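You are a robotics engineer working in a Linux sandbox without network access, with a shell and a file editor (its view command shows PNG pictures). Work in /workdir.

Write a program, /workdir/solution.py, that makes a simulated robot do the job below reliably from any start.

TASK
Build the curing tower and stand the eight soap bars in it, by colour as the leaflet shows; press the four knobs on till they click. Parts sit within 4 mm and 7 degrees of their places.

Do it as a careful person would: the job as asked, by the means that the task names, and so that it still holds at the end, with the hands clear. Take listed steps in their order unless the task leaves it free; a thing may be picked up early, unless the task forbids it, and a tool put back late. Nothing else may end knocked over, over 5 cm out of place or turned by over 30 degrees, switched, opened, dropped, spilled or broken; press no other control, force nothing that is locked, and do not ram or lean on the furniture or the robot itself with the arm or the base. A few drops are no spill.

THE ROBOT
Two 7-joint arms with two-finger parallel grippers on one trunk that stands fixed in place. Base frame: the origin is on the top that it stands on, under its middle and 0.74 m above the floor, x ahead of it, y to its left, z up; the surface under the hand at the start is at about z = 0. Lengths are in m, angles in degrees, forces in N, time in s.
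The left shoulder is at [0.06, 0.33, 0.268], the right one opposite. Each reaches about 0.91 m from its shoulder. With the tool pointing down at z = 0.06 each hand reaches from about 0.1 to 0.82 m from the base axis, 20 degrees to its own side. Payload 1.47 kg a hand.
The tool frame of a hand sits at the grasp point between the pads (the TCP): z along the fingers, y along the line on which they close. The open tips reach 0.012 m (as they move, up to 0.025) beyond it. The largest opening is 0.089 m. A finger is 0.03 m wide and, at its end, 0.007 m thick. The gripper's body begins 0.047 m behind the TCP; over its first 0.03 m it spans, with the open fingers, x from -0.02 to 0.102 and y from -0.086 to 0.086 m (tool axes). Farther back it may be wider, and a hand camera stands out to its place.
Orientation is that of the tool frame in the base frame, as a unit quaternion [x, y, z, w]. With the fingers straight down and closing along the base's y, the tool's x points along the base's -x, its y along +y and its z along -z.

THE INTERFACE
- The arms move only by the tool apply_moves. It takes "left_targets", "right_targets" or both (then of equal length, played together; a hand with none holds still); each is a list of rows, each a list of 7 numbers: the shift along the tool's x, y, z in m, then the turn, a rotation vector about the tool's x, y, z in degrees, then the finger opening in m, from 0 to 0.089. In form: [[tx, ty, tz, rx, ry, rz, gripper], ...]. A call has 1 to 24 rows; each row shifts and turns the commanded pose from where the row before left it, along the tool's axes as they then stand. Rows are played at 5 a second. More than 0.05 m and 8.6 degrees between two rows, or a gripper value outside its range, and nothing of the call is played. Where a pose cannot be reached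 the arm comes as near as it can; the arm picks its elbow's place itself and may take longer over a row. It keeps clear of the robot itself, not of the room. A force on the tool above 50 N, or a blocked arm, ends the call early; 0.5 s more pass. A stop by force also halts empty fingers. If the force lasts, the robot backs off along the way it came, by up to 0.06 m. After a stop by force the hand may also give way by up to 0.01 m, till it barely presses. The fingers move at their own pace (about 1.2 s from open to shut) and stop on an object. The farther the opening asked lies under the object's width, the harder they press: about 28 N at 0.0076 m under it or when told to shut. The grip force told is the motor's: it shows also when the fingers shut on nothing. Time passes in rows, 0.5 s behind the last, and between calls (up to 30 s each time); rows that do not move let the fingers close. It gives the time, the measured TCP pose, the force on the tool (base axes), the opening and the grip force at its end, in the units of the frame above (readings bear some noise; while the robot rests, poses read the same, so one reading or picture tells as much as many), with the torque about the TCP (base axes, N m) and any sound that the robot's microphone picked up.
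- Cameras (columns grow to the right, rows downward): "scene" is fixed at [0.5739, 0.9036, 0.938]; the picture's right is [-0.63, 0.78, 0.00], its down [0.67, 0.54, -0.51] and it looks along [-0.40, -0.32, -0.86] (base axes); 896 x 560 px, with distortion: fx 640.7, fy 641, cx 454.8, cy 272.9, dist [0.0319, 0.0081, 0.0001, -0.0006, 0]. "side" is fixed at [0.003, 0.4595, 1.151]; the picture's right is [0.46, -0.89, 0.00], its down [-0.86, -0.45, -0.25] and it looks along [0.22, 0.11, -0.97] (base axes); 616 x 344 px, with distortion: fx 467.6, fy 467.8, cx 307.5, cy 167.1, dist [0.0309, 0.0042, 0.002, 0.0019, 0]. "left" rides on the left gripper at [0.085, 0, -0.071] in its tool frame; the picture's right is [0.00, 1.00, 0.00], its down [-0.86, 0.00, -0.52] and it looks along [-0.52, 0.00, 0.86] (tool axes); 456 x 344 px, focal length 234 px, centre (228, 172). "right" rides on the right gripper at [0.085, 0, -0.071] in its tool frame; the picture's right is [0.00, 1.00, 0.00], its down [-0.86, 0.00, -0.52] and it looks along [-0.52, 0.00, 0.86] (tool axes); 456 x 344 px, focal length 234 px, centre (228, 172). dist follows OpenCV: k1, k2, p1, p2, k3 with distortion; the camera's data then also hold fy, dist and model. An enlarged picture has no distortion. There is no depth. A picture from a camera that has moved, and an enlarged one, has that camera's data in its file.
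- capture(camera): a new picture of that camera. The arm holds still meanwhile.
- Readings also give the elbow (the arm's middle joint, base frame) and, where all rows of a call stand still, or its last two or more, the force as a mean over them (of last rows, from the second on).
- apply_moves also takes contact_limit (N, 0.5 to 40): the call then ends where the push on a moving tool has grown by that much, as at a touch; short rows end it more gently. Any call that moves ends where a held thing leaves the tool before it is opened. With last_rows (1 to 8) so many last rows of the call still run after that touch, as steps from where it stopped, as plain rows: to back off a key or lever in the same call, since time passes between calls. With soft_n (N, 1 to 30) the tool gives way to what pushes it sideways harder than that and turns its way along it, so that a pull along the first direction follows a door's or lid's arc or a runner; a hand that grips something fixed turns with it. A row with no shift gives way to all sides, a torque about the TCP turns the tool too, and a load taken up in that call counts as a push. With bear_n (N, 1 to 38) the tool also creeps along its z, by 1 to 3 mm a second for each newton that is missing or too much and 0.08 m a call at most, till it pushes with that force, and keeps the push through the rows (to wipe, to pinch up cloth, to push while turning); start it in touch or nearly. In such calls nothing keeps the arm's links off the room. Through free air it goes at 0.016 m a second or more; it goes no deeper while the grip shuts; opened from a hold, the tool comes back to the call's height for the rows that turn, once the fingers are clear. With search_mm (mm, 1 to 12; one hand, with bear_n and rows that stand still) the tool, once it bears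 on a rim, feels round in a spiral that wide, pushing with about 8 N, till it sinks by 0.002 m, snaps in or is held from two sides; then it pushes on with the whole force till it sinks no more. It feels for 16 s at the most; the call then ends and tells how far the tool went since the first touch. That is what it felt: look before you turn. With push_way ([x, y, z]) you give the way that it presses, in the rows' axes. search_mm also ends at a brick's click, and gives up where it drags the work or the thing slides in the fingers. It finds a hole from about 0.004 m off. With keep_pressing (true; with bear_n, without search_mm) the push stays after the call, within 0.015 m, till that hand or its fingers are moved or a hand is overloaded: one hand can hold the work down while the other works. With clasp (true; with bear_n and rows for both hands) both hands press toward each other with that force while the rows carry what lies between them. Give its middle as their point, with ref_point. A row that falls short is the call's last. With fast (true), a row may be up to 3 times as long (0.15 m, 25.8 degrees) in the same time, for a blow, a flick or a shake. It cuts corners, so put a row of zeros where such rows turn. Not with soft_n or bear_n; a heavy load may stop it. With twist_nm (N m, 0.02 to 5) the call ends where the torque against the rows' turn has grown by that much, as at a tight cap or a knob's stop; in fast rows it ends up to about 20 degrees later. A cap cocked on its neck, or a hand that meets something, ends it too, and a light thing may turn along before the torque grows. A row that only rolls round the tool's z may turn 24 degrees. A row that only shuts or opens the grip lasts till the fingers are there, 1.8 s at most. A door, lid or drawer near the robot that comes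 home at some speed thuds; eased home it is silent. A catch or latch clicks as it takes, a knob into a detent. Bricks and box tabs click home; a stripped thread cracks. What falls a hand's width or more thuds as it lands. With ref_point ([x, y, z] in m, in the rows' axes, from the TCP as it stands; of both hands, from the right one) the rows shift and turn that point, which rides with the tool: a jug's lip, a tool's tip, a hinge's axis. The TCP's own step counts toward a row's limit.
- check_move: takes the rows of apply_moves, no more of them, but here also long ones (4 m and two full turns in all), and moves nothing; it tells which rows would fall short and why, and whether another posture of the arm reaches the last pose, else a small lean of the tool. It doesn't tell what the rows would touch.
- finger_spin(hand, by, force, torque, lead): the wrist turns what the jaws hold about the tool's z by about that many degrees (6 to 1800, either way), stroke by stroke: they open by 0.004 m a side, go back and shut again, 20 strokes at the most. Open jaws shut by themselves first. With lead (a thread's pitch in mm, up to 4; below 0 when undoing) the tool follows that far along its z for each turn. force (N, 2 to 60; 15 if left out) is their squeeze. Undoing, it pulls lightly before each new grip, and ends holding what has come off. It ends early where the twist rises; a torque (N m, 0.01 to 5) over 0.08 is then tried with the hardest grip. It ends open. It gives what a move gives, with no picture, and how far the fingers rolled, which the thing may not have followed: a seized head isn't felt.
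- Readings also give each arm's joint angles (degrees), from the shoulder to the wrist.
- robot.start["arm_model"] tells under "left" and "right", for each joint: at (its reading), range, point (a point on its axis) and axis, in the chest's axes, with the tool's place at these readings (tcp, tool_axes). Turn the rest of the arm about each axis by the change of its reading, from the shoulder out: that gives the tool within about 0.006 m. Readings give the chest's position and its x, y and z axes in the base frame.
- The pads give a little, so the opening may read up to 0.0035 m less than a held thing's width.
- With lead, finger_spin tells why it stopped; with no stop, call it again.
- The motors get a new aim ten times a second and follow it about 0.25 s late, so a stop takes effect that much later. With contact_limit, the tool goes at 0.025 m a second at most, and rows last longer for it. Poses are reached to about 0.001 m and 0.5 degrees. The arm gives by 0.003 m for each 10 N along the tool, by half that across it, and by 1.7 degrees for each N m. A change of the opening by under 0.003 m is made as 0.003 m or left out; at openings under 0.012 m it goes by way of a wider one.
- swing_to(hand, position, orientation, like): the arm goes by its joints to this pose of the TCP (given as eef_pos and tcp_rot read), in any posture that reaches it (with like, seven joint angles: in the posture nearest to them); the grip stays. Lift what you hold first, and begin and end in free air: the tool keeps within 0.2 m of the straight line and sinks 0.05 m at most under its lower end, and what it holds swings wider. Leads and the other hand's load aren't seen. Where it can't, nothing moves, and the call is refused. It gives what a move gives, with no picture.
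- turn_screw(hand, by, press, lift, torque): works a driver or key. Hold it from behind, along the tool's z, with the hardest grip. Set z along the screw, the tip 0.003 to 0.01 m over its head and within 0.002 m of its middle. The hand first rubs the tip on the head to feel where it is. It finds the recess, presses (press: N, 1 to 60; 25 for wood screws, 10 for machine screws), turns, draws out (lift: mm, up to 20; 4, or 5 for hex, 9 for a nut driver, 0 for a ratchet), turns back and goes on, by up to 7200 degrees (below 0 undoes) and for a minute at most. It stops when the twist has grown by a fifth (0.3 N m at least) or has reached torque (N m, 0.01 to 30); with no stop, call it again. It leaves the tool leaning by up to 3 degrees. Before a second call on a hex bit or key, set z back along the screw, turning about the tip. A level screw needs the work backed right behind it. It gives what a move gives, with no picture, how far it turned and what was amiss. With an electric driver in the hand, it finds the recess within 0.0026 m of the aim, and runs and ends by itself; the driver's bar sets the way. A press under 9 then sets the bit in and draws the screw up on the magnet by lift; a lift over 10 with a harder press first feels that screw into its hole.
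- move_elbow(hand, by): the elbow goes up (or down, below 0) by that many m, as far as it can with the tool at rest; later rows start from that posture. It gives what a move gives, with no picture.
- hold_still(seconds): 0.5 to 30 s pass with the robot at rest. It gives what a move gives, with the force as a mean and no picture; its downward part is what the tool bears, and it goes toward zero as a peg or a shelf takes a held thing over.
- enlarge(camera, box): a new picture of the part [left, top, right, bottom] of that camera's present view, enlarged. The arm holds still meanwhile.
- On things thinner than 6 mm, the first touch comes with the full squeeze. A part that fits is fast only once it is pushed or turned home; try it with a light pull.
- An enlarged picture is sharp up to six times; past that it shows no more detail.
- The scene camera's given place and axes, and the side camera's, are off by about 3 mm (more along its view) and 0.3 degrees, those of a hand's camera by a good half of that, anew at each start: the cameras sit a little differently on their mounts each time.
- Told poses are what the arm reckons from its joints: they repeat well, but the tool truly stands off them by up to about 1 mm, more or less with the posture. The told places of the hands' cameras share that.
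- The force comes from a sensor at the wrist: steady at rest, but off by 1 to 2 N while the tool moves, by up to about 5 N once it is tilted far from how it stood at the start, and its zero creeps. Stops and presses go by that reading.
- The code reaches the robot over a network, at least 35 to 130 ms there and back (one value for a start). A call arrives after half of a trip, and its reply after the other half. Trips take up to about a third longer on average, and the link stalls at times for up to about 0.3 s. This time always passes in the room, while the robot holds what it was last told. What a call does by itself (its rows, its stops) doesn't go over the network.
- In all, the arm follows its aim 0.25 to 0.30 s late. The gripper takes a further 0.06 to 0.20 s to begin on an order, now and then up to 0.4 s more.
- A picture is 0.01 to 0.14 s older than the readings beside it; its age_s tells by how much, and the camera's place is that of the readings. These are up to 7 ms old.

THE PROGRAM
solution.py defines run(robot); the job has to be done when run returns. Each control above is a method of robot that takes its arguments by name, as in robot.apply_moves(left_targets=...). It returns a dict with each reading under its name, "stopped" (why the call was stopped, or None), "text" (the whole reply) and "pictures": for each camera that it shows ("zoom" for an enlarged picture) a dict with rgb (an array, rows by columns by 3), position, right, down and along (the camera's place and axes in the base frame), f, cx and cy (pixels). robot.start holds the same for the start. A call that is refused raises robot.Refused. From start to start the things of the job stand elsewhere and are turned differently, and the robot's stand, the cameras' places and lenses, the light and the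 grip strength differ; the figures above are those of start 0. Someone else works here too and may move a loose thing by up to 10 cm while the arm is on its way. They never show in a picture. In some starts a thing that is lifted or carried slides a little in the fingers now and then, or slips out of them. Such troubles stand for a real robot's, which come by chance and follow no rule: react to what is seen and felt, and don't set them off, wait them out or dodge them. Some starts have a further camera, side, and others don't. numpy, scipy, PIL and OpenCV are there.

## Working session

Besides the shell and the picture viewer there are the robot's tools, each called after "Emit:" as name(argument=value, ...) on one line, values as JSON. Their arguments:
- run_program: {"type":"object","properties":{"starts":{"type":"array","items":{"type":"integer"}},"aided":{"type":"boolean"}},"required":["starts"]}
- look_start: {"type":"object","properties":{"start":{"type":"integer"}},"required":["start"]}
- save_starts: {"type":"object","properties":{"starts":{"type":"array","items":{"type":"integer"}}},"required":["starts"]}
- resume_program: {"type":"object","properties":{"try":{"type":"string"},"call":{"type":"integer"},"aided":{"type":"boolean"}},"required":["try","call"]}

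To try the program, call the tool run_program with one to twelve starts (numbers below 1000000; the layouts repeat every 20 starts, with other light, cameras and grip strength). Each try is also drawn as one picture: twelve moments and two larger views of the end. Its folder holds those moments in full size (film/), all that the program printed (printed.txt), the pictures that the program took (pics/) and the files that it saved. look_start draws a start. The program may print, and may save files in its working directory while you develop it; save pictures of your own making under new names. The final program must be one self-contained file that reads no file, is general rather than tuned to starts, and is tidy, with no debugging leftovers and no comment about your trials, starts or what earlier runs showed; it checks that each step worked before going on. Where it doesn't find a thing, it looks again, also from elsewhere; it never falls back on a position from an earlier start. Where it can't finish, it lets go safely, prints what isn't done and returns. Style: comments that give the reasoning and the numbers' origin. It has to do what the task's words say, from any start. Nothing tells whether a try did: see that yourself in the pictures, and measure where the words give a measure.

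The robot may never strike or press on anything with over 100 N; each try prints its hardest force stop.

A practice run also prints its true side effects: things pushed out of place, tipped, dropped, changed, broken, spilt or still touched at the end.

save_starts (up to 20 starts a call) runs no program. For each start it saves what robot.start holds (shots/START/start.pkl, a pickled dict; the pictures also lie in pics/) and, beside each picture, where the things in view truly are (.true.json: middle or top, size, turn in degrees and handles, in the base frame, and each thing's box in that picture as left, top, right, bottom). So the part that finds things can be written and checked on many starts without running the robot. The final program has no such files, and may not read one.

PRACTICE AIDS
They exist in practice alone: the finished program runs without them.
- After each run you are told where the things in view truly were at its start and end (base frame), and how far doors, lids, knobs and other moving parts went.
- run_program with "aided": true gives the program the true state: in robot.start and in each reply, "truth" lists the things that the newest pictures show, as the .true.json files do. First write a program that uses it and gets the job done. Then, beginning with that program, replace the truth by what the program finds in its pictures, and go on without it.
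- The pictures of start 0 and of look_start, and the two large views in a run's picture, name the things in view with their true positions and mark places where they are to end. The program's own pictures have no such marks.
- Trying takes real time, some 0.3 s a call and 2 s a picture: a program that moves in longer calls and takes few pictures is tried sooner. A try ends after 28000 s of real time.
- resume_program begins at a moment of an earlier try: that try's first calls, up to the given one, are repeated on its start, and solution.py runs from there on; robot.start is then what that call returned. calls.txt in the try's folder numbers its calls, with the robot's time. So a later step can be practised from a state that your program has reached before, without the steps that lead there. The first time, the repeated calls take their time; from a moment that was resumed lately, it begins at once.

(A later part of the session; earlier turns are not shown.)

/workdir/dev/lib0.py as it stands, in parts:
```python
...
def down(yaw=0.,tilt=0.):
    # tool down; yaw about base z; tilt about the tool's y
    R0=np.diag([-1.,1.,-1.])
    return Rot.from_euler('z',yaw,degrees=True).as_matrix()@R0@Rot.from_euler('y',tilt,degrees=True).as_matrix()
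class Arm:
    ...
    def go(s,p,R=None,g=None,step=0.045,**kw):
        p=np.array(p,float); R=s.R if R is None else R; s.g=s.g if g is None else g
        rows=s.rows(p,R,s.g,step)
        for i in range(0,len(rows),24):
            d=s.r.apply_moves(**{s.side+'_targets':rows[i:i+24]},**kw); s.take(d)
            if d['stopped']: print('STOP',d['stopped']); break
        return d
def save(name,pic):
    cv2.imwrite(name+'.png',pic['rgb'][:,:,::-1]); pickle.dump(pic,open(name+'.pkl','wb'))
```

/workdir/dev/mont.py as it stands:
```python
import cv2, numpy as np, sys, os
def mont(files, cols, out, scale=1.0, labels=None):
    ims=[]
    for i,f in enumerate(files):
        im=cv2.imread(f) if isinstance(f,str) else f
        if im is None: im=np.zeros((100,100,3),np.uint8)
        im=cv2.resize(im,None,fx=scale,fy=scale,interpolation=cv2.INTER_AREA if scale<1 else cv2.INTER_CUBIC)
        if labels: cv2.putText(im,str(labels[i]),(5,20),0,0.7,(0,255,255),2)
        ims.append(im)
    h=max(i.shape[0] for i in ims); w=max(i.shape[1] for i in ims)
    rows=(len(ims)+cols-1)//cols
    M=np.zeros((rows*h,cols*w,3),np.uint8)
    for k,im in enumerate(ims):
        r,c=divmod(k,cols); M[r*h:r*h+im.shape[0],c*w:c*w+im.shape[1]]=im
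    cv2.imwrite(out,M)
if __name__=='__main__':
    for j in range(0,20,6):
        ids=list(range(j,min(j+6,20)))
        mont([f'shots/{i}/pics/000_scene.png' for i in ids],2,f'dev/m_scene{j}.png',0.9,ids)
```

View /workdir/dev/v.png

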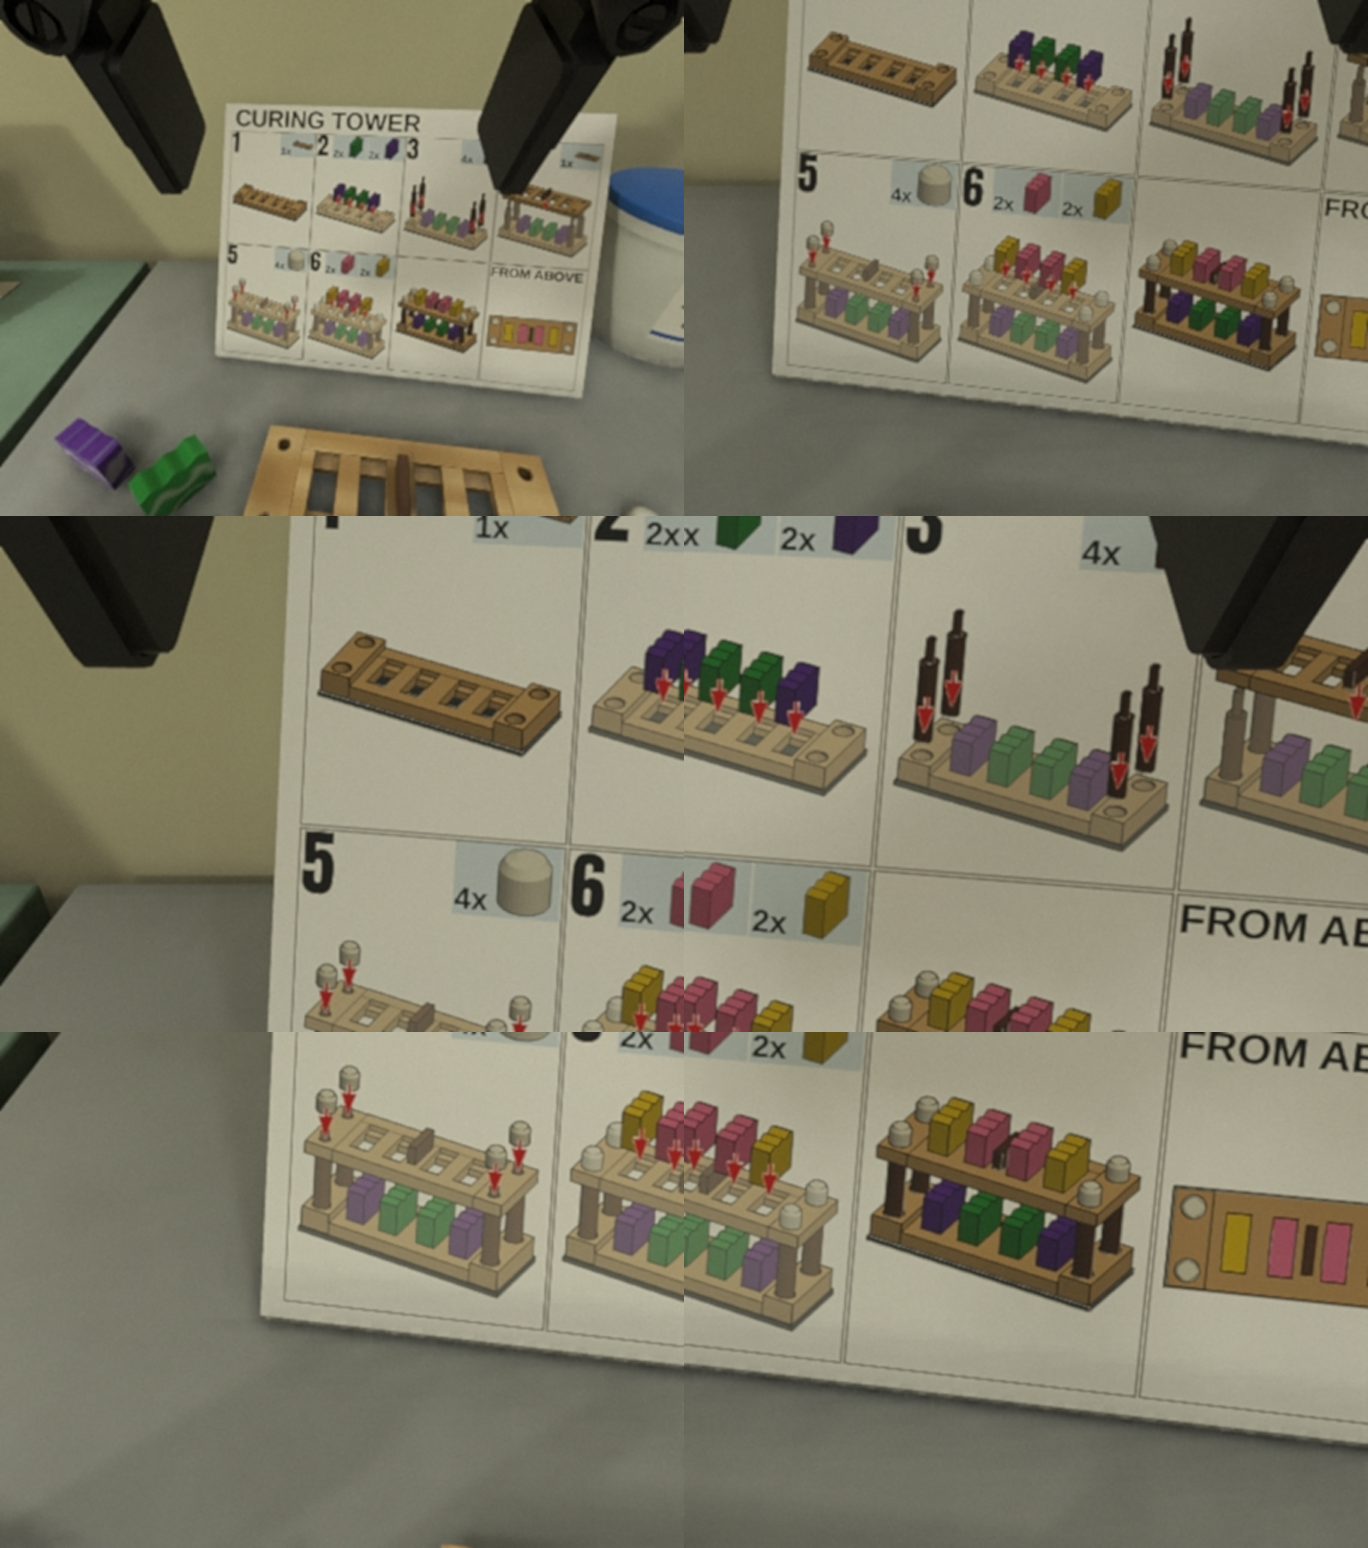

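View /workdir/dev/v2.png

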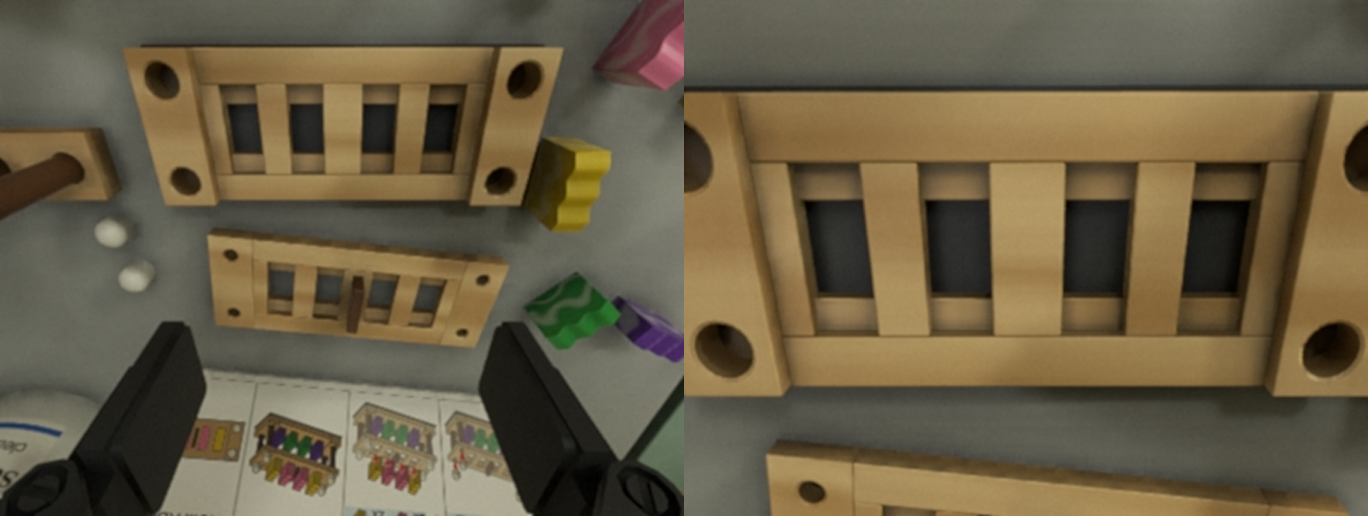

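```bash
cd /workdir
cat dev/lib0.py > solution.py; cat >> solution.py <<'E'
def run(robot):
    L=Arm(robot,'left')
    def chk(p,R):
        rv=np.degrees(Rot.from_matrix(L.R.T@R).as_rotvec())
        row=[float(v) for v in [*(L.R.T@(np.array(p)-L.p)),*rv,0.04]]
        try:
            d=robot.check_move(left_targets=[row]); return d
        except robot.Refused as e: return {'text':'REFUSED '+str(e)}
    L.go([0.3,0.6,0.3],down(0),g=0.04)
    d=L.go([0.33,0.33,0.25],down(0)); print(d['left_joint angles'])
    d=chk([0.2,0.33,0.05],down(0)); print(d)
    for yaw in (0,90,-90,179):
        for z in (0.03,0.12,0.2):
            for r in (0.18,0.15,0.12,0.10):
                print(yaw,z,r,chk([0.06+r,0.33,z],down(yaw))['text'])
E
```

```text
(no output)
```

Emit:
run_program(starts=[0])

```text
start 0: the program ran to its end; ended at 11 s after 51 calls; force stops 0; side effects: none; picture: runs/003_start0/film.png
truly, at the start (base frame, m): tower base middle [0.215, 0.5, 0.017], turned -90.0 degrees; slatted shelf middle [0.359, 0.511, 0.019], turned -97.0 degrees; tower post middle [0.24, 0.306, 0.066], turned -90.0 degrees; tower post middle [0.24, 0.254, 0.066], turned -90.0 degrees; tower post middle [0.24, 0.202, 0.066], turned -90.0 degrees; tower post middle [0.24, 0.15, 0.066], turned -90.0 degrees; purple soap bar middle [0.098, 0.617, 0.024], turned -63.0 degrees; green soap bar middle [0.368, 0.701, 0.024], turned -133.0 degrees; green soap bar middle [0.071, 0.744, 0.024], turned 135.0 degrees; purple soap bar middle [0.39, 0.781, 0.024], turned 155.0 degrees; yellow soap bar middle [0.179, 0.754, 0.024], turned -112.0 degrees; pink soap bar middle [0.268, 0.84, 0.024], turned -87.0 degrees; pink soap bar middle [0.159, 0.687, 0.024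], turned -115.0 degrees; yellow soap bar middle [0.251, 0.658, 0.024], turned -89.0 degrees; post knob middle [0.09, 0.446, 0.012], turned 23.0 degrees; post knob middle [0.34, 0.319, 0.012], turned -11.0 degrees
truly, at the end (base frame, m): tower base middle [0.215, 0.5, 0.017], turned -90.0 degrees; slatted shelf middle [0.359, 0.511, 0.019], turned -97.0 degrees; tower post middle [0.24, 0.306, 0.066], turned -90.0 degrees; tower post middle [0.24, 0.254, 0.066], turned -90.0 degrees; tower post middle [0.24, 0.202, 0.066], turned -90.0 degrees; tower post middle [0.24, 0.15, 0.066], turned -90.0 degrees; purple soap bar middle [0.098, 0.617, 0.024], turned -63.0 degrees; green soap bar middle [0.368, 0.701, 0.024], turned -133.0 degrees; green soap bar middle [0.071, 0.744, 0.024], turned 135.0 degrees; purple soap bar middle [0.39, 0.781, 0.024], turned 155.0 degrees; yellow soap bar middle [0.179, 0.754, 0.024], turned -112.0 degrees; pink soap bar middle [0.268, 0.84, 0.024], turned -87.0 degrees; pink soap bar middle [0.159, 0.687, 0.024], turned -115.0 degrees; yellow soap bar middle [0.251, 0.658, 0.024], turned -89.0 degrees; post knob middle [0.09, 0.446, 0.012], turned 23.0 degrees; post knob middle [0.34, 0.319, 0.012], turned -11.0 degrees
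14.0 degrees; another posture of the arm reaches the last pose)
179 0.03 0.15 left hand would fall short: row 1 (row 1: joint 2, 7 at its end (1 is at the shoulder); short by 0.159 m and 113.0 degrees; another posture of the arm reaches the last pose)
179 0.03 0.12 left hand would fall short: row 1 (row 1: joint 2, 7 at its end (1 is at the shoulder); short by 0.169 m and 113.0 degrees; no clear posture reaches the last pose from here; it does with the tool turned by [-10.0, 11.0, 0.0] degrees about the base axes)
179 0.03 0.1 left hand would fall short: row 1 (row 1: joint 2, 7 at its end (1 is at the shoulder); short by 0.176 m and 113.0 degrees; no clear posture reaches the last pose from here; it does with the tool turned by [-21.0, 21.0, 0.0] degrees about the base axes)
179 0.12 0.18 left hand would fall short: row 1 (row 1: joint 2, 7 at its end (1 is at the shoulder); short by 0.096 m and 107.0 degrees; another posture of the arm reaches the last pose)
179 0.12 0.15 left hand would fall short: row 1 (row 1: joint 2, 7 at its end (1 is at the shoulder); short by 0.107 m and 107.0 degrees; another posture of the arm reaches the last pose)
179 0.12 0.12 left hand would fall short: row 1 (row 1: joint 2, 7 at its end (1 is at the shoulder); short by 0.119 m and 106.0 degrees; another posture of the arm reaches the last pose)
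179 0.12 0.1 left hand would fall short: row 1 (row 1: joint 2, 7 at its end (1 is at the shoulder); short by 0.13 m and 108.0 degrees; no clear posture reaches the last pose from here; it does with the tool turned by [0.0, 15.0, 0.0] degrees about the base axes)
179 0.2 0.18 left hand would fall short: row 1 (row 1: joint 2, 7 at its end (1 is at the shoulder); short by 0.058 m and 100.0 degrees; another posture of the arm reaches the last pose)
179 0.2 0.15 left hand would fall short: row 1 (row 1: joint 2, 7 at its end (1 is at the shoulder); short by 0.072 m and 98.0 degrees; another posture of the arm reaches the last pose)
179 0.2 0.12 left hand would fall short: row 1 (row 1: the arm would meet the robot's body; short by 0.093 m and 104.0 degrees; no clear posture reaches the last pose from here; it does with the tool turned by [-15.0, 0.0, 0.0] degrees about the base axes)
179 0.2 0.1 left hand would fall short: row 1 (row 1: the arm would meet the robot's body; short by 0.109 m and 109.0 degrees; no clear posture reaches the last pose from here; it does with the tool turned by [0.0, 15.0, 0.0] degrees about the base axes)
```

```bash
cd /workdir; sed -e 's/left hand would fall short: row 1 (row 1: //; s/(1 is at the shoulder)//; s/another posture of the arm reaches the last pose/OTHER/; s/no clear posture reaches the last pose from here/NONE/; s/degrees about the base axes//; s/it does with the tool turned by/lean/' runs/003_start0/printed.txt | cut -c1-260 | head -38
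```

```text
[-53.3, -56.3, 38.5, 146.1, 31.2, 84.4, 147.0]
{'stopped': None, 'text': "the arm would meet the robot's body; short by 0.072 m and 0.0 degrees; NONE; lean [-21.0, 21.0, 0.0] )", 'left hand would fall short': "row 1 (row 1: the arm would meet the robot's body; short by 0.072 m and 0.0 degrees; no clear pos
0 0.03 0.18 the arm would meet the robot's body; short by 0.046 m and 0.0 degrees; NONE; lean [-11.0, 11.0, 0.0] )
0 0.03 0.15 the arm would meet the robot's body; short by 0.072 m and 0.0 degrees; NONE; lean [-21.0, 21.0, 0.0] )
0 0.03 0.12 the arm would meet the robot's body; short by 0.1 m and 0.0 degrees; NONE)
0 0.03 0.1 the arm would meet the robot's body; short by 0.132 m and 0.0 degrees; NONE)
0 0.12 0.18 every row is in reach
0 0.12 0.15 the arm would meet the robot's body; short by 0.026 m and 0.0 degrees; NONE; lean [-11.0, 11.0, 0.0] )
0 0.12 0.12 the arm would meet the robot's body; short by 0.075 m and 0.0 degrees; NONE; lean [0.0, 30.0, 0.0] )
0 0.12 0.1 the arm would meet the robot's body; short by 0.097 m and 0.0 degrees; NONE)
0 0.2 0.18 every row is in reach
0 0.2 0.15 the arm would meet the robot's body; short by 0.022 m and 0.0 degrees; NONE; lean [0.0, 15.0, 0.0] )
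0 0.2 0.12 the arm would meet the robot's body; short by 0.05 m and 0.0 degrees; NONE; lean [0.0, 30.0, 0.0] )
0 0.2 0.1 the arm would meet the robot's body; short by 0.067 m and 0.0 degrees; NONE)
90 0.03 0.18 the arm would meet the robot's body; short by 0.121 m and 46.0 degrees; OTHER)
90 0.03 0.15 the arm would meet the robot's body; short by 0.152 m and 54.0 degrees; NONE; lean [-11.0, 11.0, 0.0] )
90 0.03 0.12 the arm would meet the robot's body; short by 0.178 m and 60.0 degrees; NONE; lean [0.0, 30.0, 0.0] )
90 0.03 0.1 the arm would meet the robot's body; short by 0.185 m and 59.0 degrees; NONE)
90 0.12 0.18 the arm would meet the robot's body; short by 0.049 m and 28.0 degrees; OTHER)
90 0.12 0.15 the arm would meet the robot's body; short by 0.108 m and 55.0 degrees; OTHER)
90 0.12 0.12 the arm would meet the robot's body; short by 0.126 m and 57.0 degrees; NONE; lean [-21.0, 21.0, 0.0] )
90 0.12 0.1 the arm would meet the robot's body; short by 0.142 m and 59.0 degrees; NONE)
90 0.2 0.18 the arm would meet the robot's body; short by 0.026 m and 22.0 degrees; OTHER)
90 0.2 0.15 the arm would meet the robot's body; short by 0.047 m and 33.0 degrees; OTHER)
90 0.2 0.12 the arm would meet the robot's body; short by 0.074 m and 42.0 degrees; NONE; lean [-21.0, 21.0, 0.0] )
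90 0.2 0.1 the arm would meet the robot's body; short by 0.092 m and 47.0 degrees; NONE)
-90 0.03 0.18 every row is in reach
-90 0.03 0.15 joint 2, 4 at its end ; short by 0.032 m and 11.0 degrees; NONE; lean [0.0, 15.0, 0.0] )
-90 0.03 0.12 joint 2, 4 at its end ; short by 0.062 m and 20.0 degrees; NONE; lean [0.0, 30.0, 0.0] )
-90 0.03 0.1 joint 2, 4 at its end ; short by 0.078 m and 24.0 degrees; NONE)
-90 0.12 0.18 every row is in reach
-90 0.12 0.15 every row is in reach
-90 0.12 0.12 the arm would meet the robot's body; short by 0.023 m and 10.0 degrees; NONE; lean [0.0, 30.0, 0.0] )
-90 0.12 0.1 the arm would meet the robot's body; short by 0.042 m and 17.0 degrees; NONE)
-90 0.2 0.18 every row is in reach
-90 0.2 0.15 every row is in reach
-90 0.2 0.12 the arm would meet the robot's body; short by 0.013 m and 7.0 degrees; NONE; lean [0.0, 30.0, 0.0] )
-90 0.2 0.1 the arm would meet the robot's body; short by 0.032 m and 16.0 degrees; NONE)
```

```bash
cd /workdir; python3 - <<'E'
import pickle, numpy as np
from scipy.spatial.transform import Rotation as Rot
np.set_printoptions(precision=4,suppress=True)
for st in (0,6,7):
  s=pickle.load(open(f'shots/{st}/start.pkl','rb'))
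  for side in ('left','right'):
    m=s['arm_model'][side]
    P=np.array(m['point']);A=np.array(m['axis']);q=np.radians(m['at']);t=np.array(m['tcp']);T=np.array(m['tool_axes']).T
    for j in range(6,-1,-1):
        R=Rot.from_rotvec(-q[j]*A[j]/np.linalg.norm(A[j])).as_matrix()
        P[j+1:]=(P[j+1:]-P[j])@R.T+P[j];A[j+1:]=A[j+1:]@R.T;t=R@(t-P[j])+P[j];T=R@T
    if st==0: print(side);print(np.c_[P,A]);print(t,T)
    else: print(t,T[0])
E
cat dev/lib0.py > solution.py; cat >> solution.py <<'E'
def proj(pic,P):
    d=np.array(P)-pic['position']; z=d@pic['along']
    return np.array([pic['cx']+pic['f']*(d@pic['right'])/z,pic['cy']+pic['f']*(d@pic['down'])/z])
def campose(A):
    return dict(position=A.p+A.R@[0.085,0,-0.071],right=A.R@[0,1,0],down=A.R@[-0.856,0,-0.517],along=A.R@[-0.517,0,0.856],f=234,cx=228,cy=172)
def zoom(robot,A,P,k,name):
    u,v=proj(campose(A),P); w,h=228/k,172/k
    u=np.clip(u,w,456-w); v=np.clip(v,h,344-h)
    d=robot.enlarge(camera=A.side,box=[int(u-w),int(v-h),int(u+w),int(v+h)]); save(name,d['pictures']['zoom'])
def run(robot):
    L=Arm(robot,'left'); Rr=Arm(robot,'right')
    Rr.go([0.4,-0.25,0.33])
    L.go([0.3,0.6,0.3],down(0))
    L.go([0.29,0.5,0.16],down(0,15))
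    for i,P in enumerate([[0.215,0.41,0.03],[0.215,0.5,0.03],[0.215,0.59,0.03]]): zoom(robot,L,P,3,f'baseA{i}')
    zoom(robot,L,[0.215,0.5,0.03],1.3,'baseA')
    L.go([0.3,0.5,0.13],down(0,-10))
    for i,P in enumerate([[0.35,0.42,0.02],[0.359,0.511,0.02],[0.37,0.6,0.02]]): zoom(robot,L,P,3,f'shelfA{i}')
    zoom(robot,L,[0.359,0.511,0.02],1.5,'shelfA')
    L.go([0.33,0.5,0.2],down(-90,-10))
    zoom(robot,L,[0.215,0.5,0.03],2,'baseB')
    zoom(robot,L,[0.359,0.511,0.02],2,'shelfB')
    L.go([0.3,0.42,0.12],down(-90,-35))
    zoom(robot,L,[0.24,0.306,0.066],2,'postA')
    zoom(robot,L,[0.24,0.306,0.115],6,'postB')
    zoom(robot,L,[0.24,0.306,0.02],5,'postC')
    zoom(robot,L,[0.34,0.319,0.012],6,'knobA')
    L.go([0.3,0.72,0.2],down(-90,-35))
    L.go([0.3,0.72,0.11],down(-90,-35))
    zoom(robot,L,[0.215,0.6,0.02],3,'baseC')
    zoom(robot,L,[0.37,0.6,0.02],3,'shelfC')
    zoom(robot,L,[0.359,0.511,0.03],6,'shelfD')
    zoom(robot,L,[0.251,0.658,0.024],3,'soapA')
    L.go([0.3,0.72,0.3],down(-90,-35))
    L.go([0.33,0.45,0.3],down(0,0))
    L.go([0.33,0.33,0.25],down(0,0))
    Rr.go([0.33,-0.2,0.33],down(0,0))
    Rr.go([0.33,-0.1,0.33],down(90,0))
    d=Rr.go([0.33,0.05,0.35],down(90,-59)); print(d['text'])
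    for yaw,g in ((0,0.089),(0,0.025),(-90,0.089),(-90,0.06),(-90,0.025),(-90,0.0)):
        d=L.go([0.33,0.33,0.25],down(yaw,0),g=g); d=L.go(L.p,g=g)
        print(yaw,g,d['left_eef_pos'],d['left_tcp_rot'],d['left_joint angles'],d['left_grip_width'])
        zoom(robot,Rr,[0.33,0.33,0.32],2,f'grip{yaw}_{int(g*1000)}')
        zoom(robot,Rr,[0.33,0.33,0.26],5,f'gripz{yaw}_{int(g*1000)}')
        zoom(robot,L,L.p,2,f'own{yaw}_{int(g*1000)}')
    zoom(robot,Rr,[0.2,0.33,0.32],1,'armA')
E
```

```text
left
[[ 0.06    0.33    0.      0.      0.     -1.    ]
 [ 0.06    0.33    0.     -0.0001  1.      0.    ]
 [ 0.06    0.33    0.293  -0.0001 -0.     -1.    ]
 [ 0.1126  0.33    0.293  -0.0001  1.      0.    ]
 [ 0.0352  0.33    0.6355 -0.0002  0.     -1.    ]
 [ 0.0352  0.33    0.6355 -0.0001  1.      0.    ]
 [-0.0408  0.33    0.7325 -0.0002  0.     -1.    ]]
[-0.0408  0.33    0.8823] [[-1.      0.0001  0.0002]
 [-0.0001 -1.     -0.    ]
 [ 0.0002 -0.      1.    ]]
right
[[ 0.06   -0.33    0.      0.      0.      1.    ]
 [ 0.06   -0.33    0.      0.      1.      0.    ]
 [ 0.06   -0.33    0.2931 -0.0001  0.      1.0001]
 [ 0.1125 -0.33    0.293   0.0001  1.     -0.    ]
 [ 0.0349 -0.33    0.6355 -0.0002  0.0001  0.9999]
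 [ 0.0349 -0.33    0.6355  0.0001  1.     -0.0001]
 [-0.0411 -0.33    0.7325 -0.0001  0.      1.    ]]
[-0.0411 -0.33    0.8823] [[-1.     -0.0001 -0.0001]
 [ 0.0001 -1.      0.    ]
 [-0.0001  0.      1.    ]]
[-0.0409  0.3302  0.8823] [-1.     -0.0002 -0.    ]
[-0.041  -0.3298  0.8823] [-1. -0.  0.]
[-0.0411  0.33    0.8824] [-1.      0.0001 -0.0001]
[-0.0412 -0.33    0.8823] [-1.  0.  0.]
```

Emit:
run_program(starts=[0])

```text
start 0: the program ran to its end; ended at 49 s after 63 calls; force stops 0; side effects: none; picture: runs/004_start0/film.png
truly, at the start (base frame, m): tower base middle [0.215, 0.5, 0.017], turned -90.0 degrees; slatted shelf middle [0.359, 0.511, 0.019], turned -97.0 degrees; tower post middle [0.24, 0.306, 0.066], turned -90.0 degrees; tower post middle [0.24, 0.254, 0.066], turned -90.0 degrees; tower post middle [0.24, 0.202, 0.066], turned -90.0 degrees; tower post middle [0.24, 0.15, 0.066], turned -90.0 degrees; purple soap bar middle [0.098, 0.617, 0.024], turned -63.0 degrees; green soap bar middle [0.368, 0.701, 0.024], turned -133.0 degrees; green soap bar middle [0.071, 0.744, 0.024], turned 135.0 degrees; purple soap bar middle [0.39, 0.781, 0.024], turned 155.0 degrees; yellow soap bar middle [0.179, 0.754, 0.024], turned -112.0 degrees; pink soap bar middle [0.268, 0.84, 0.024], turned -87.0 degrees; pink soap bar middle [0.159, 0.687, 0.024], turned -115.0 degrees; yellow soap bar middle [0.251, 0.658, 0.024], turned -89.0 degrees; post knob middle [0.09, 0.446, 0.012], turned 23.0 degrees; post knob middle [0.34, 0.319, 0.012], turned -11.0 degrees
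truly, at the end (base frame, m): tower base middle [0.215, 0.5, 0.017], turned -90.0 degrees; slatted shelf middle [0.359, 0.511, 0.019], turned -97.0 degrees; tower post middle [0.24, 0.306, 0.066], turned -90.0 degrees; tower post middle [0.24, 0.254, 0.066], turned -90.0 degrees; tower post middle [0.24, 0.202, 0.066], turned -90.0 degrees; tower post middle [0.24, 0.15, 0.066], turned -90.0 degrees; purple soap bar middle [0.098, 0.617, 0.024], turned -63.0 degrees; green soap bar middle [0.368, 0.701, 0.024], turned -133.0 degrees; green soap bar middle [0.071, 0.744, 0.024], turned 135.0 degrees; purple soap bar middle [0.39, 0.781, 0.024], turned 155.0 degrees; yellow soap bar middle [0.179, 0.754, 0.024], turned -112.0 degrees; pink soap bar middle [0.268, 0.84, 0.024], turned -87.0 degrees; pink soap bar middle [0.159, 0.687, 0.024], turned -115.0 degrees; yellow soap bar middle [0.251, 0.658, 0.024], turned -89.0 degrees; post knob middle [0.09, 0.446, 0.012], turned 23.0 degrees; post knob middle [0.34, 0.319, 0.012], turned -11.0 degrees
time_s: 31.6
left_eef_pos: [0.3291, 0.3302, 0.2506]
left_tcp_rot: [0.003, 1.0, -0.001, -0.003]
left_wrist_force: [0.1, 0.1, 0.0]
left_wrist_torque: [-0.02, 0.02, -0.01]
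left_grip_width: 0.0887
left_grip_force: 0.1
left_joint angles: [-43.0, -50.8, 32.1, 147.1, 24.7, 80.3, 153.9]
left_elbow: [-0.0669, 0.1738, 0.4881]
right_eef_pos: [0.3296, 0.0496, 0.3499]
right_tcp_rot: [0.619, -0.616, -0.344, -0.346]
right_wrist_force: [0.8, 0.0, 0.1]
right_wrist_torque: [0.01, 0.1, 0.05]
right_grip_width: 0.0887
right_grip_force: 0.1
right_joint angles: [137.3, -103.3, -59.2, 140.0, -81.9, 61.8, -172.7]
right_elbow: [0.305, -0.4939, 0.2269]
right joints allow a turn about the tool's z of: [360.0, 0.0]
chest position: [-0.0001, -0.0, 0.2679]
chest axes: [[1.0, 0.0, 0.0], [0.0, 1.0, 0.0], [0.0, 0.0, 1.0]]
0 0.089 [0.3305, 0.3301, 0.2505] [-0.002, 1.0, -0.004, 0.0] [-43.1, -50.7, 32.0, 147.1, 25.1, 80.1, 154.1] 0.0887
0 0.025 [0.3304, 0.3302, 0.2492] [0.0, 1.0, 0.003, 0.002] [-42.9, -51.2, 32.5, 147.5, 24.9, 79.6, 154.2] 0.0248
-90 0.089 [0.3303, 0.3303, 0.2507] [0.708, 0.706, -0.001, 0.002] [-19.4, -43.6, 15.1, 148.3, 10.9, 74.5, 78.6] 0.0887
-90 0.06 [0.3296, 0.3296, 0.2497] [0.705, 0.71, 0.0, -0.003] [-19.5, -43.5, 15.6, 148.3, 10.8, 74.6, 79.4] 0.0599
-90 0.025 [0.3302, 0.3302, 0.2509] [0.708, 0.707, -0.001, 0.002] [-19.4, -43.6, 15.1, 148.3, 10.9, 74.5, 78.6] 0.0248
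-90 0.0 [0.3303, 0.3305, 0.2496] [0.708, 0.707, -0.001, 0.002] [-19.4, -43.6, 15.1, 148.4, 11.0, 74.3, 78.6] 0.0
```

```bash
cd /workdir; python3 - <<'E'
import sys; sys.path.insert(0,'dev')
from mont import *
d='runs/004_start0/'
n=['baseA0','baseA1','baseC','shelfA0','shelfA1','shelfC','shelfD','soapA','postA','postB','postC','knobA']
mont([cv2.rotate(cv2.imread(d+k+'.png'),cv2.ROTATE_180) for k in n],3,'dev/v.png',1,n)
n=['grip0_89','grip0_25','gripz0_25','grip-90_89','grip-90_60','grip-90_25','gripz-90_25','own-90_25','armA']
mont([cv2.rotate(cv2.imread(d+k+'.png'),cv2.ROTATE_180) for k in n],3,'dev/v2.png',1,n)
E
```

```text
(no output)
```

View /workdir/dev/v.png

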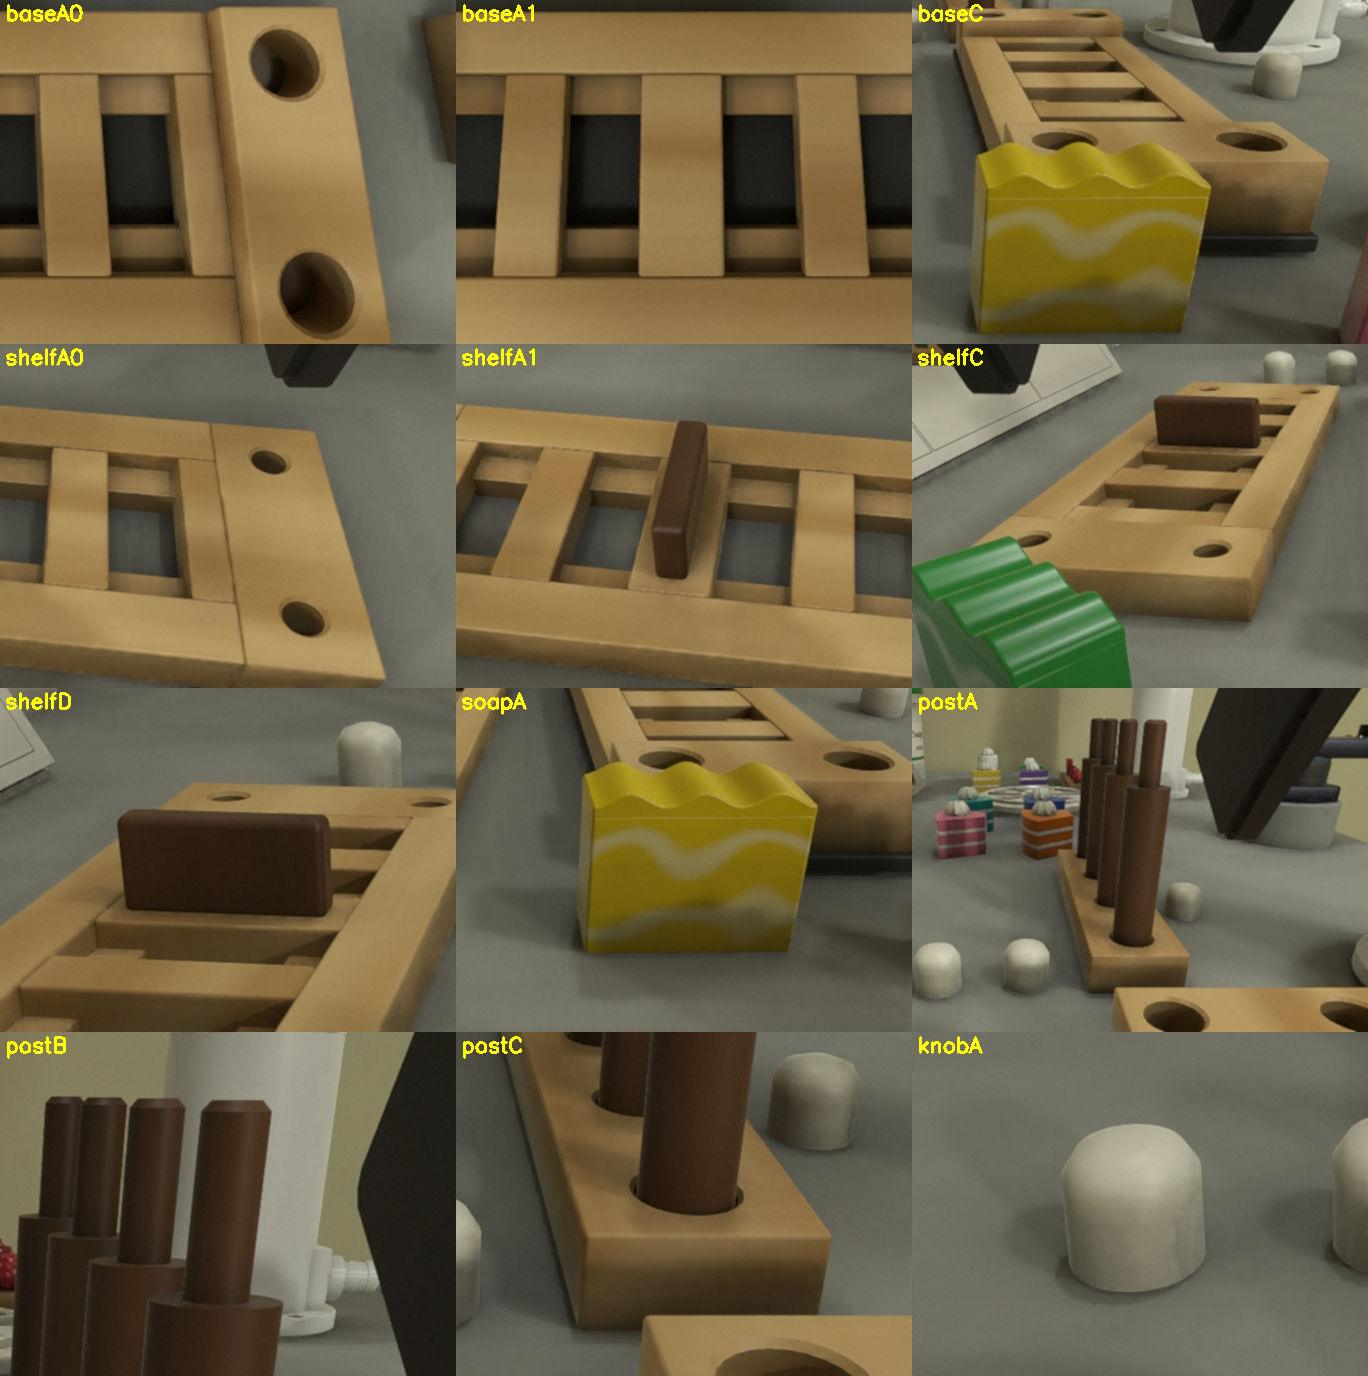

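View /workdir/dev/v2.png

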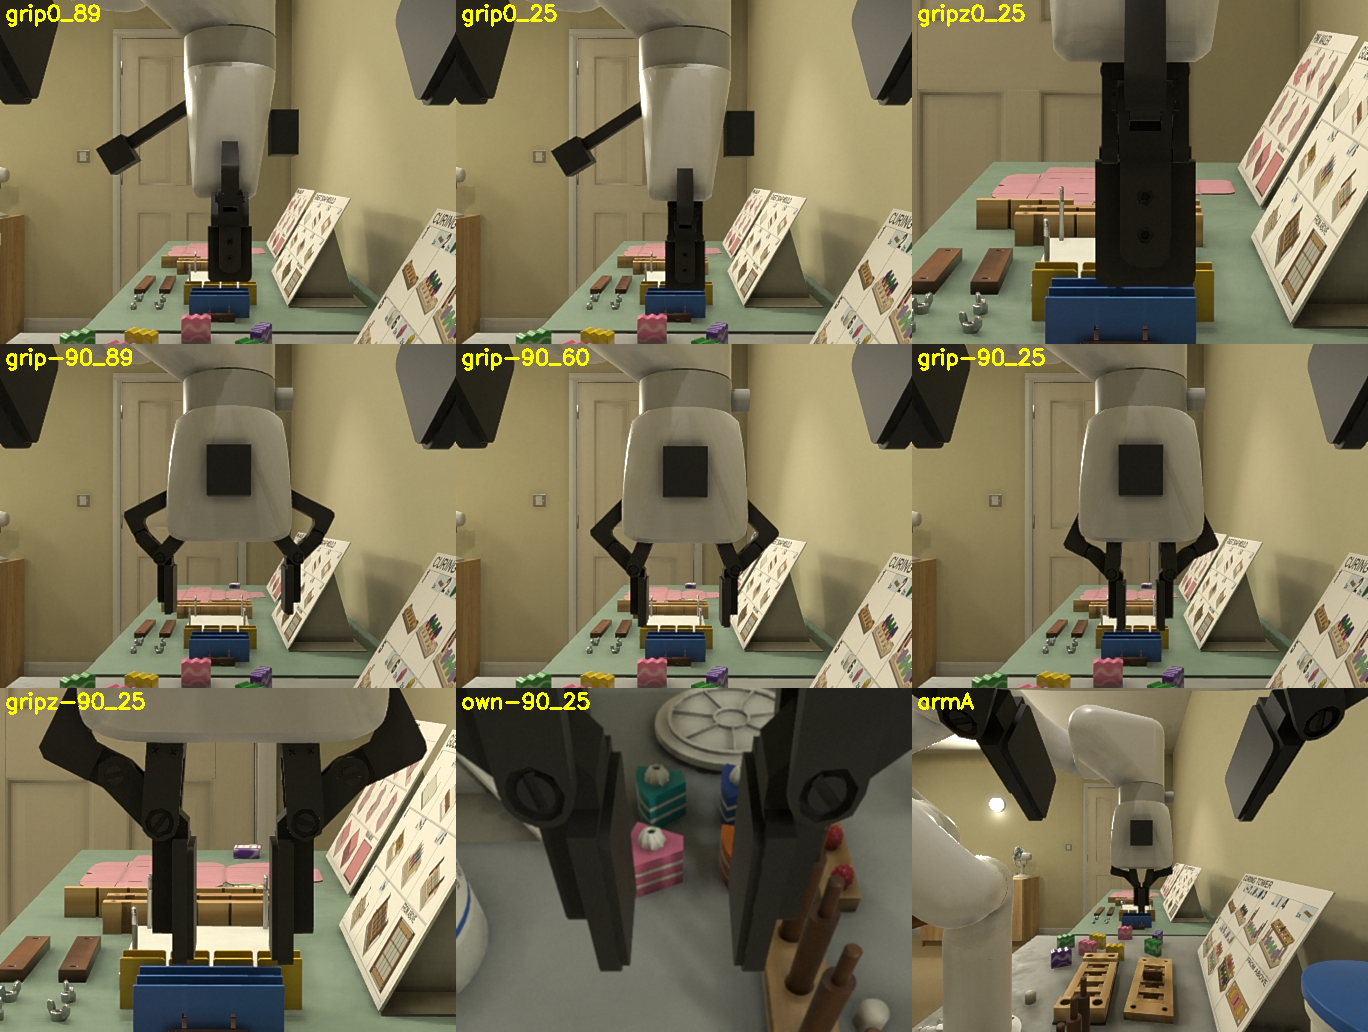

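```bash
cd /workdir; cat > dev/geo.py <<'E'
import numpy as np, cv2, pickle
def load(f): return pickle.load(open(f,'rb'))
def proj(pic,P):
    d=np.asarray(P)-pic['position']; z=d@pic['along']
    return np.stack([pic['cx']+pic['f']*(d@pic['right'])/z,pic['cy']+pic['f']*(d@pic['down'])/z],-1)
def ray(pic,u,v,flip=False):
    if flip: u,v=455-u,343-v
    return pic['along']+pic['right']*(u-pic['cx'])/pic['f']+pic['down']*(v-pic['cy'])/pic['f']
def hit(pic,u,v,axis,val,flip=False):
    r=ray(pic,u,v,flip); return pic['position']+r*(val-pic['position'][axis])/r[axis]
def rect(pic,c,yaw,z,U,V,res):
    a=np.radians(yaw); eu=np.array([np.cos(a),np.sin(a),0]); ev=np.array([-np.sin(a),np.cos(a),0])
    uu,vv=np.meshgrid(np.arange(-U,U,res),np.arange(-V,V,res))
    P=np.array([c[0],c[1],z])+uu[...,None]*eu+vv[...,None]*ev
    p=proj(pic,P).astype(np.float32)
    return cv2.remap(pic['rgb'][:,:,::-1].copy(),p[...,0],p[...,1],cv2.INTER_CUBIC)
E
python3 - <<'E'
import sys; sys.path.insert(0,'dev')
from geo import *
np.set_printoptions(precision=4,suppress=True)
d='runs/004_start0/'
def L(n): return load(d+n+'.pkl')
p=L('postB')
print('pin top',hit(p,202,1106-1032,1,0.306,1),hit(p,270,1106-1032,1,0.306,1),hit(p,236,1101-1032,1,0.306,1))
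print('shoulder',hit(p,148,1300-1032,1,0.306,1),hit(p,283,1302-1032,1,0.306,1))
p=L('postC')
print('hole',hit(p,629-456,1190-1032,1,0.306,1),hit(p,744-456,1196-1032,1,0.306,1),'post',hit(p,638-456,1186-1032,1,0.306,1),hit(p,736-456,1192-1032,1,0.306,1))
print('rack',hit(p,583-456,1328-1032,2,0,1),hit(p,816-456,1328-1032,2,0,1),hit(p,587-456,1236-1032,2,0.02,1),hit(p,829-456,1236-1032,2,0.02,1))
p=L('knobA')
for q in [(1068,1255),(1205,1255),(1062,1190),(1203,1190),(1100,1135),(1175,1135)]: print('knob',hit(p,q[0]-912,q[1]-1032,1,0.319,1))
p=L('soapA')
for q in [(588,950),(790,950),(595,817),(814,817),(595,807),(621,792),(651,807),(680,792),(715,807),(750,792),(785,807),(816,805)]: print('soap',hit(p,q[0]-456,q[1]-688,1,0.686,1),hit(p,q[0]-456,q[1]-688,1,0.669,1))
p=L('shelfD')
for q in [(119,815),(329,820),(125,910),(330,915)]: print('handle',hit(p,q[0],q[1]-688,1,0.515,1))
ims=[rect(L('baseA'),[0.215,0.5],90,0.024,0.14,0.06,0.0002),rect(L('baseA'),[0.215,0.5],90,0.034,0.14,0.06,0.0002),rect(L('shelfA'),[0.359,0.511],83,0.018,0.14,0.06,0.0002)]
for im in ims:
    for k in range(0,1400,50): cv2.line(im,(k,295),(k,305),(255,0,0),1)
    for k in range(0,600,50): cv2.line(im,(695,k),(705,k),(255,0,0),1)
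cv2.imwrite('dev/v.png',np.vstack([i[:600,:1400] for i in ims])[:,650:])
E
```

```text
pin top [0.2436 0.306  0.1277] [0.2336 0.306  0.1277] [0.2387 0.306  0.1284]
shoulder [0.249  0.306  0.1001] [0.228  0.306  0.0998]
hole [0.2507 0.306  0.0228] [0.2261 0.306  0.0214] post [0.2489 0.306  0.0238] [0.228  0.306  0.0223]
rack [0.2616 0.324  0.    ] [0.2137 0.3241 0.    ] [0.2617 0.3214 0.02  ] [0.2131 0.3215 0.02  ]
knob [0.352  0.319  0.0011]
knob [0.3281 0.319  0.001 ]
knob [0.3519 0.319  0.0139]
knob [0.3279 0.319  0.0139]
knob [0.3446 0.319  0.0244]
knob [0.332  0.319  0.0244]
soap [0.2793 0.686  0.0139] [0.2769 0.669  0.0014]
soap [0.2292 0.686  0.0139] [0.2209 0.669  0.0014]
soap [0.2794 0.686  0.0505] [0.277  0.669  0.0423]
soap [0.2298 0.686  0.0505] [0.2215 0.669  0.0423]
soap [0.2796 0.686  0.053 ] [0.2772 0.669  0.0451]
soap [0.274  0.686  0.0567] [0.2709 0.669  0.0492]
soap [0.2669 0.686  0.053 ] [0.2631 0.669  0.0451]
soap [0.2608 0.686  0.0567] [0.2562 0.669  0.0492]
soap [0.2525 0.686  0.053 ] [0.2469 0.669  0.0451]
soap [0.2452 0.686  0.0567] [0.2387 0.669  0.0492]
soap [0.2367 0.686  0.053 ] [0.2293 0.669  0.0451]
soap [0.2298 0.686  0.0535] [0.2216 0.669  0.0456]
handle [0.3814 0.515  0.0407]
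handle [0.3337 0.515  0.0395]
handle [0.3824 0.515  0.0181]
handle [0.3344 0.515  0.0168]
```

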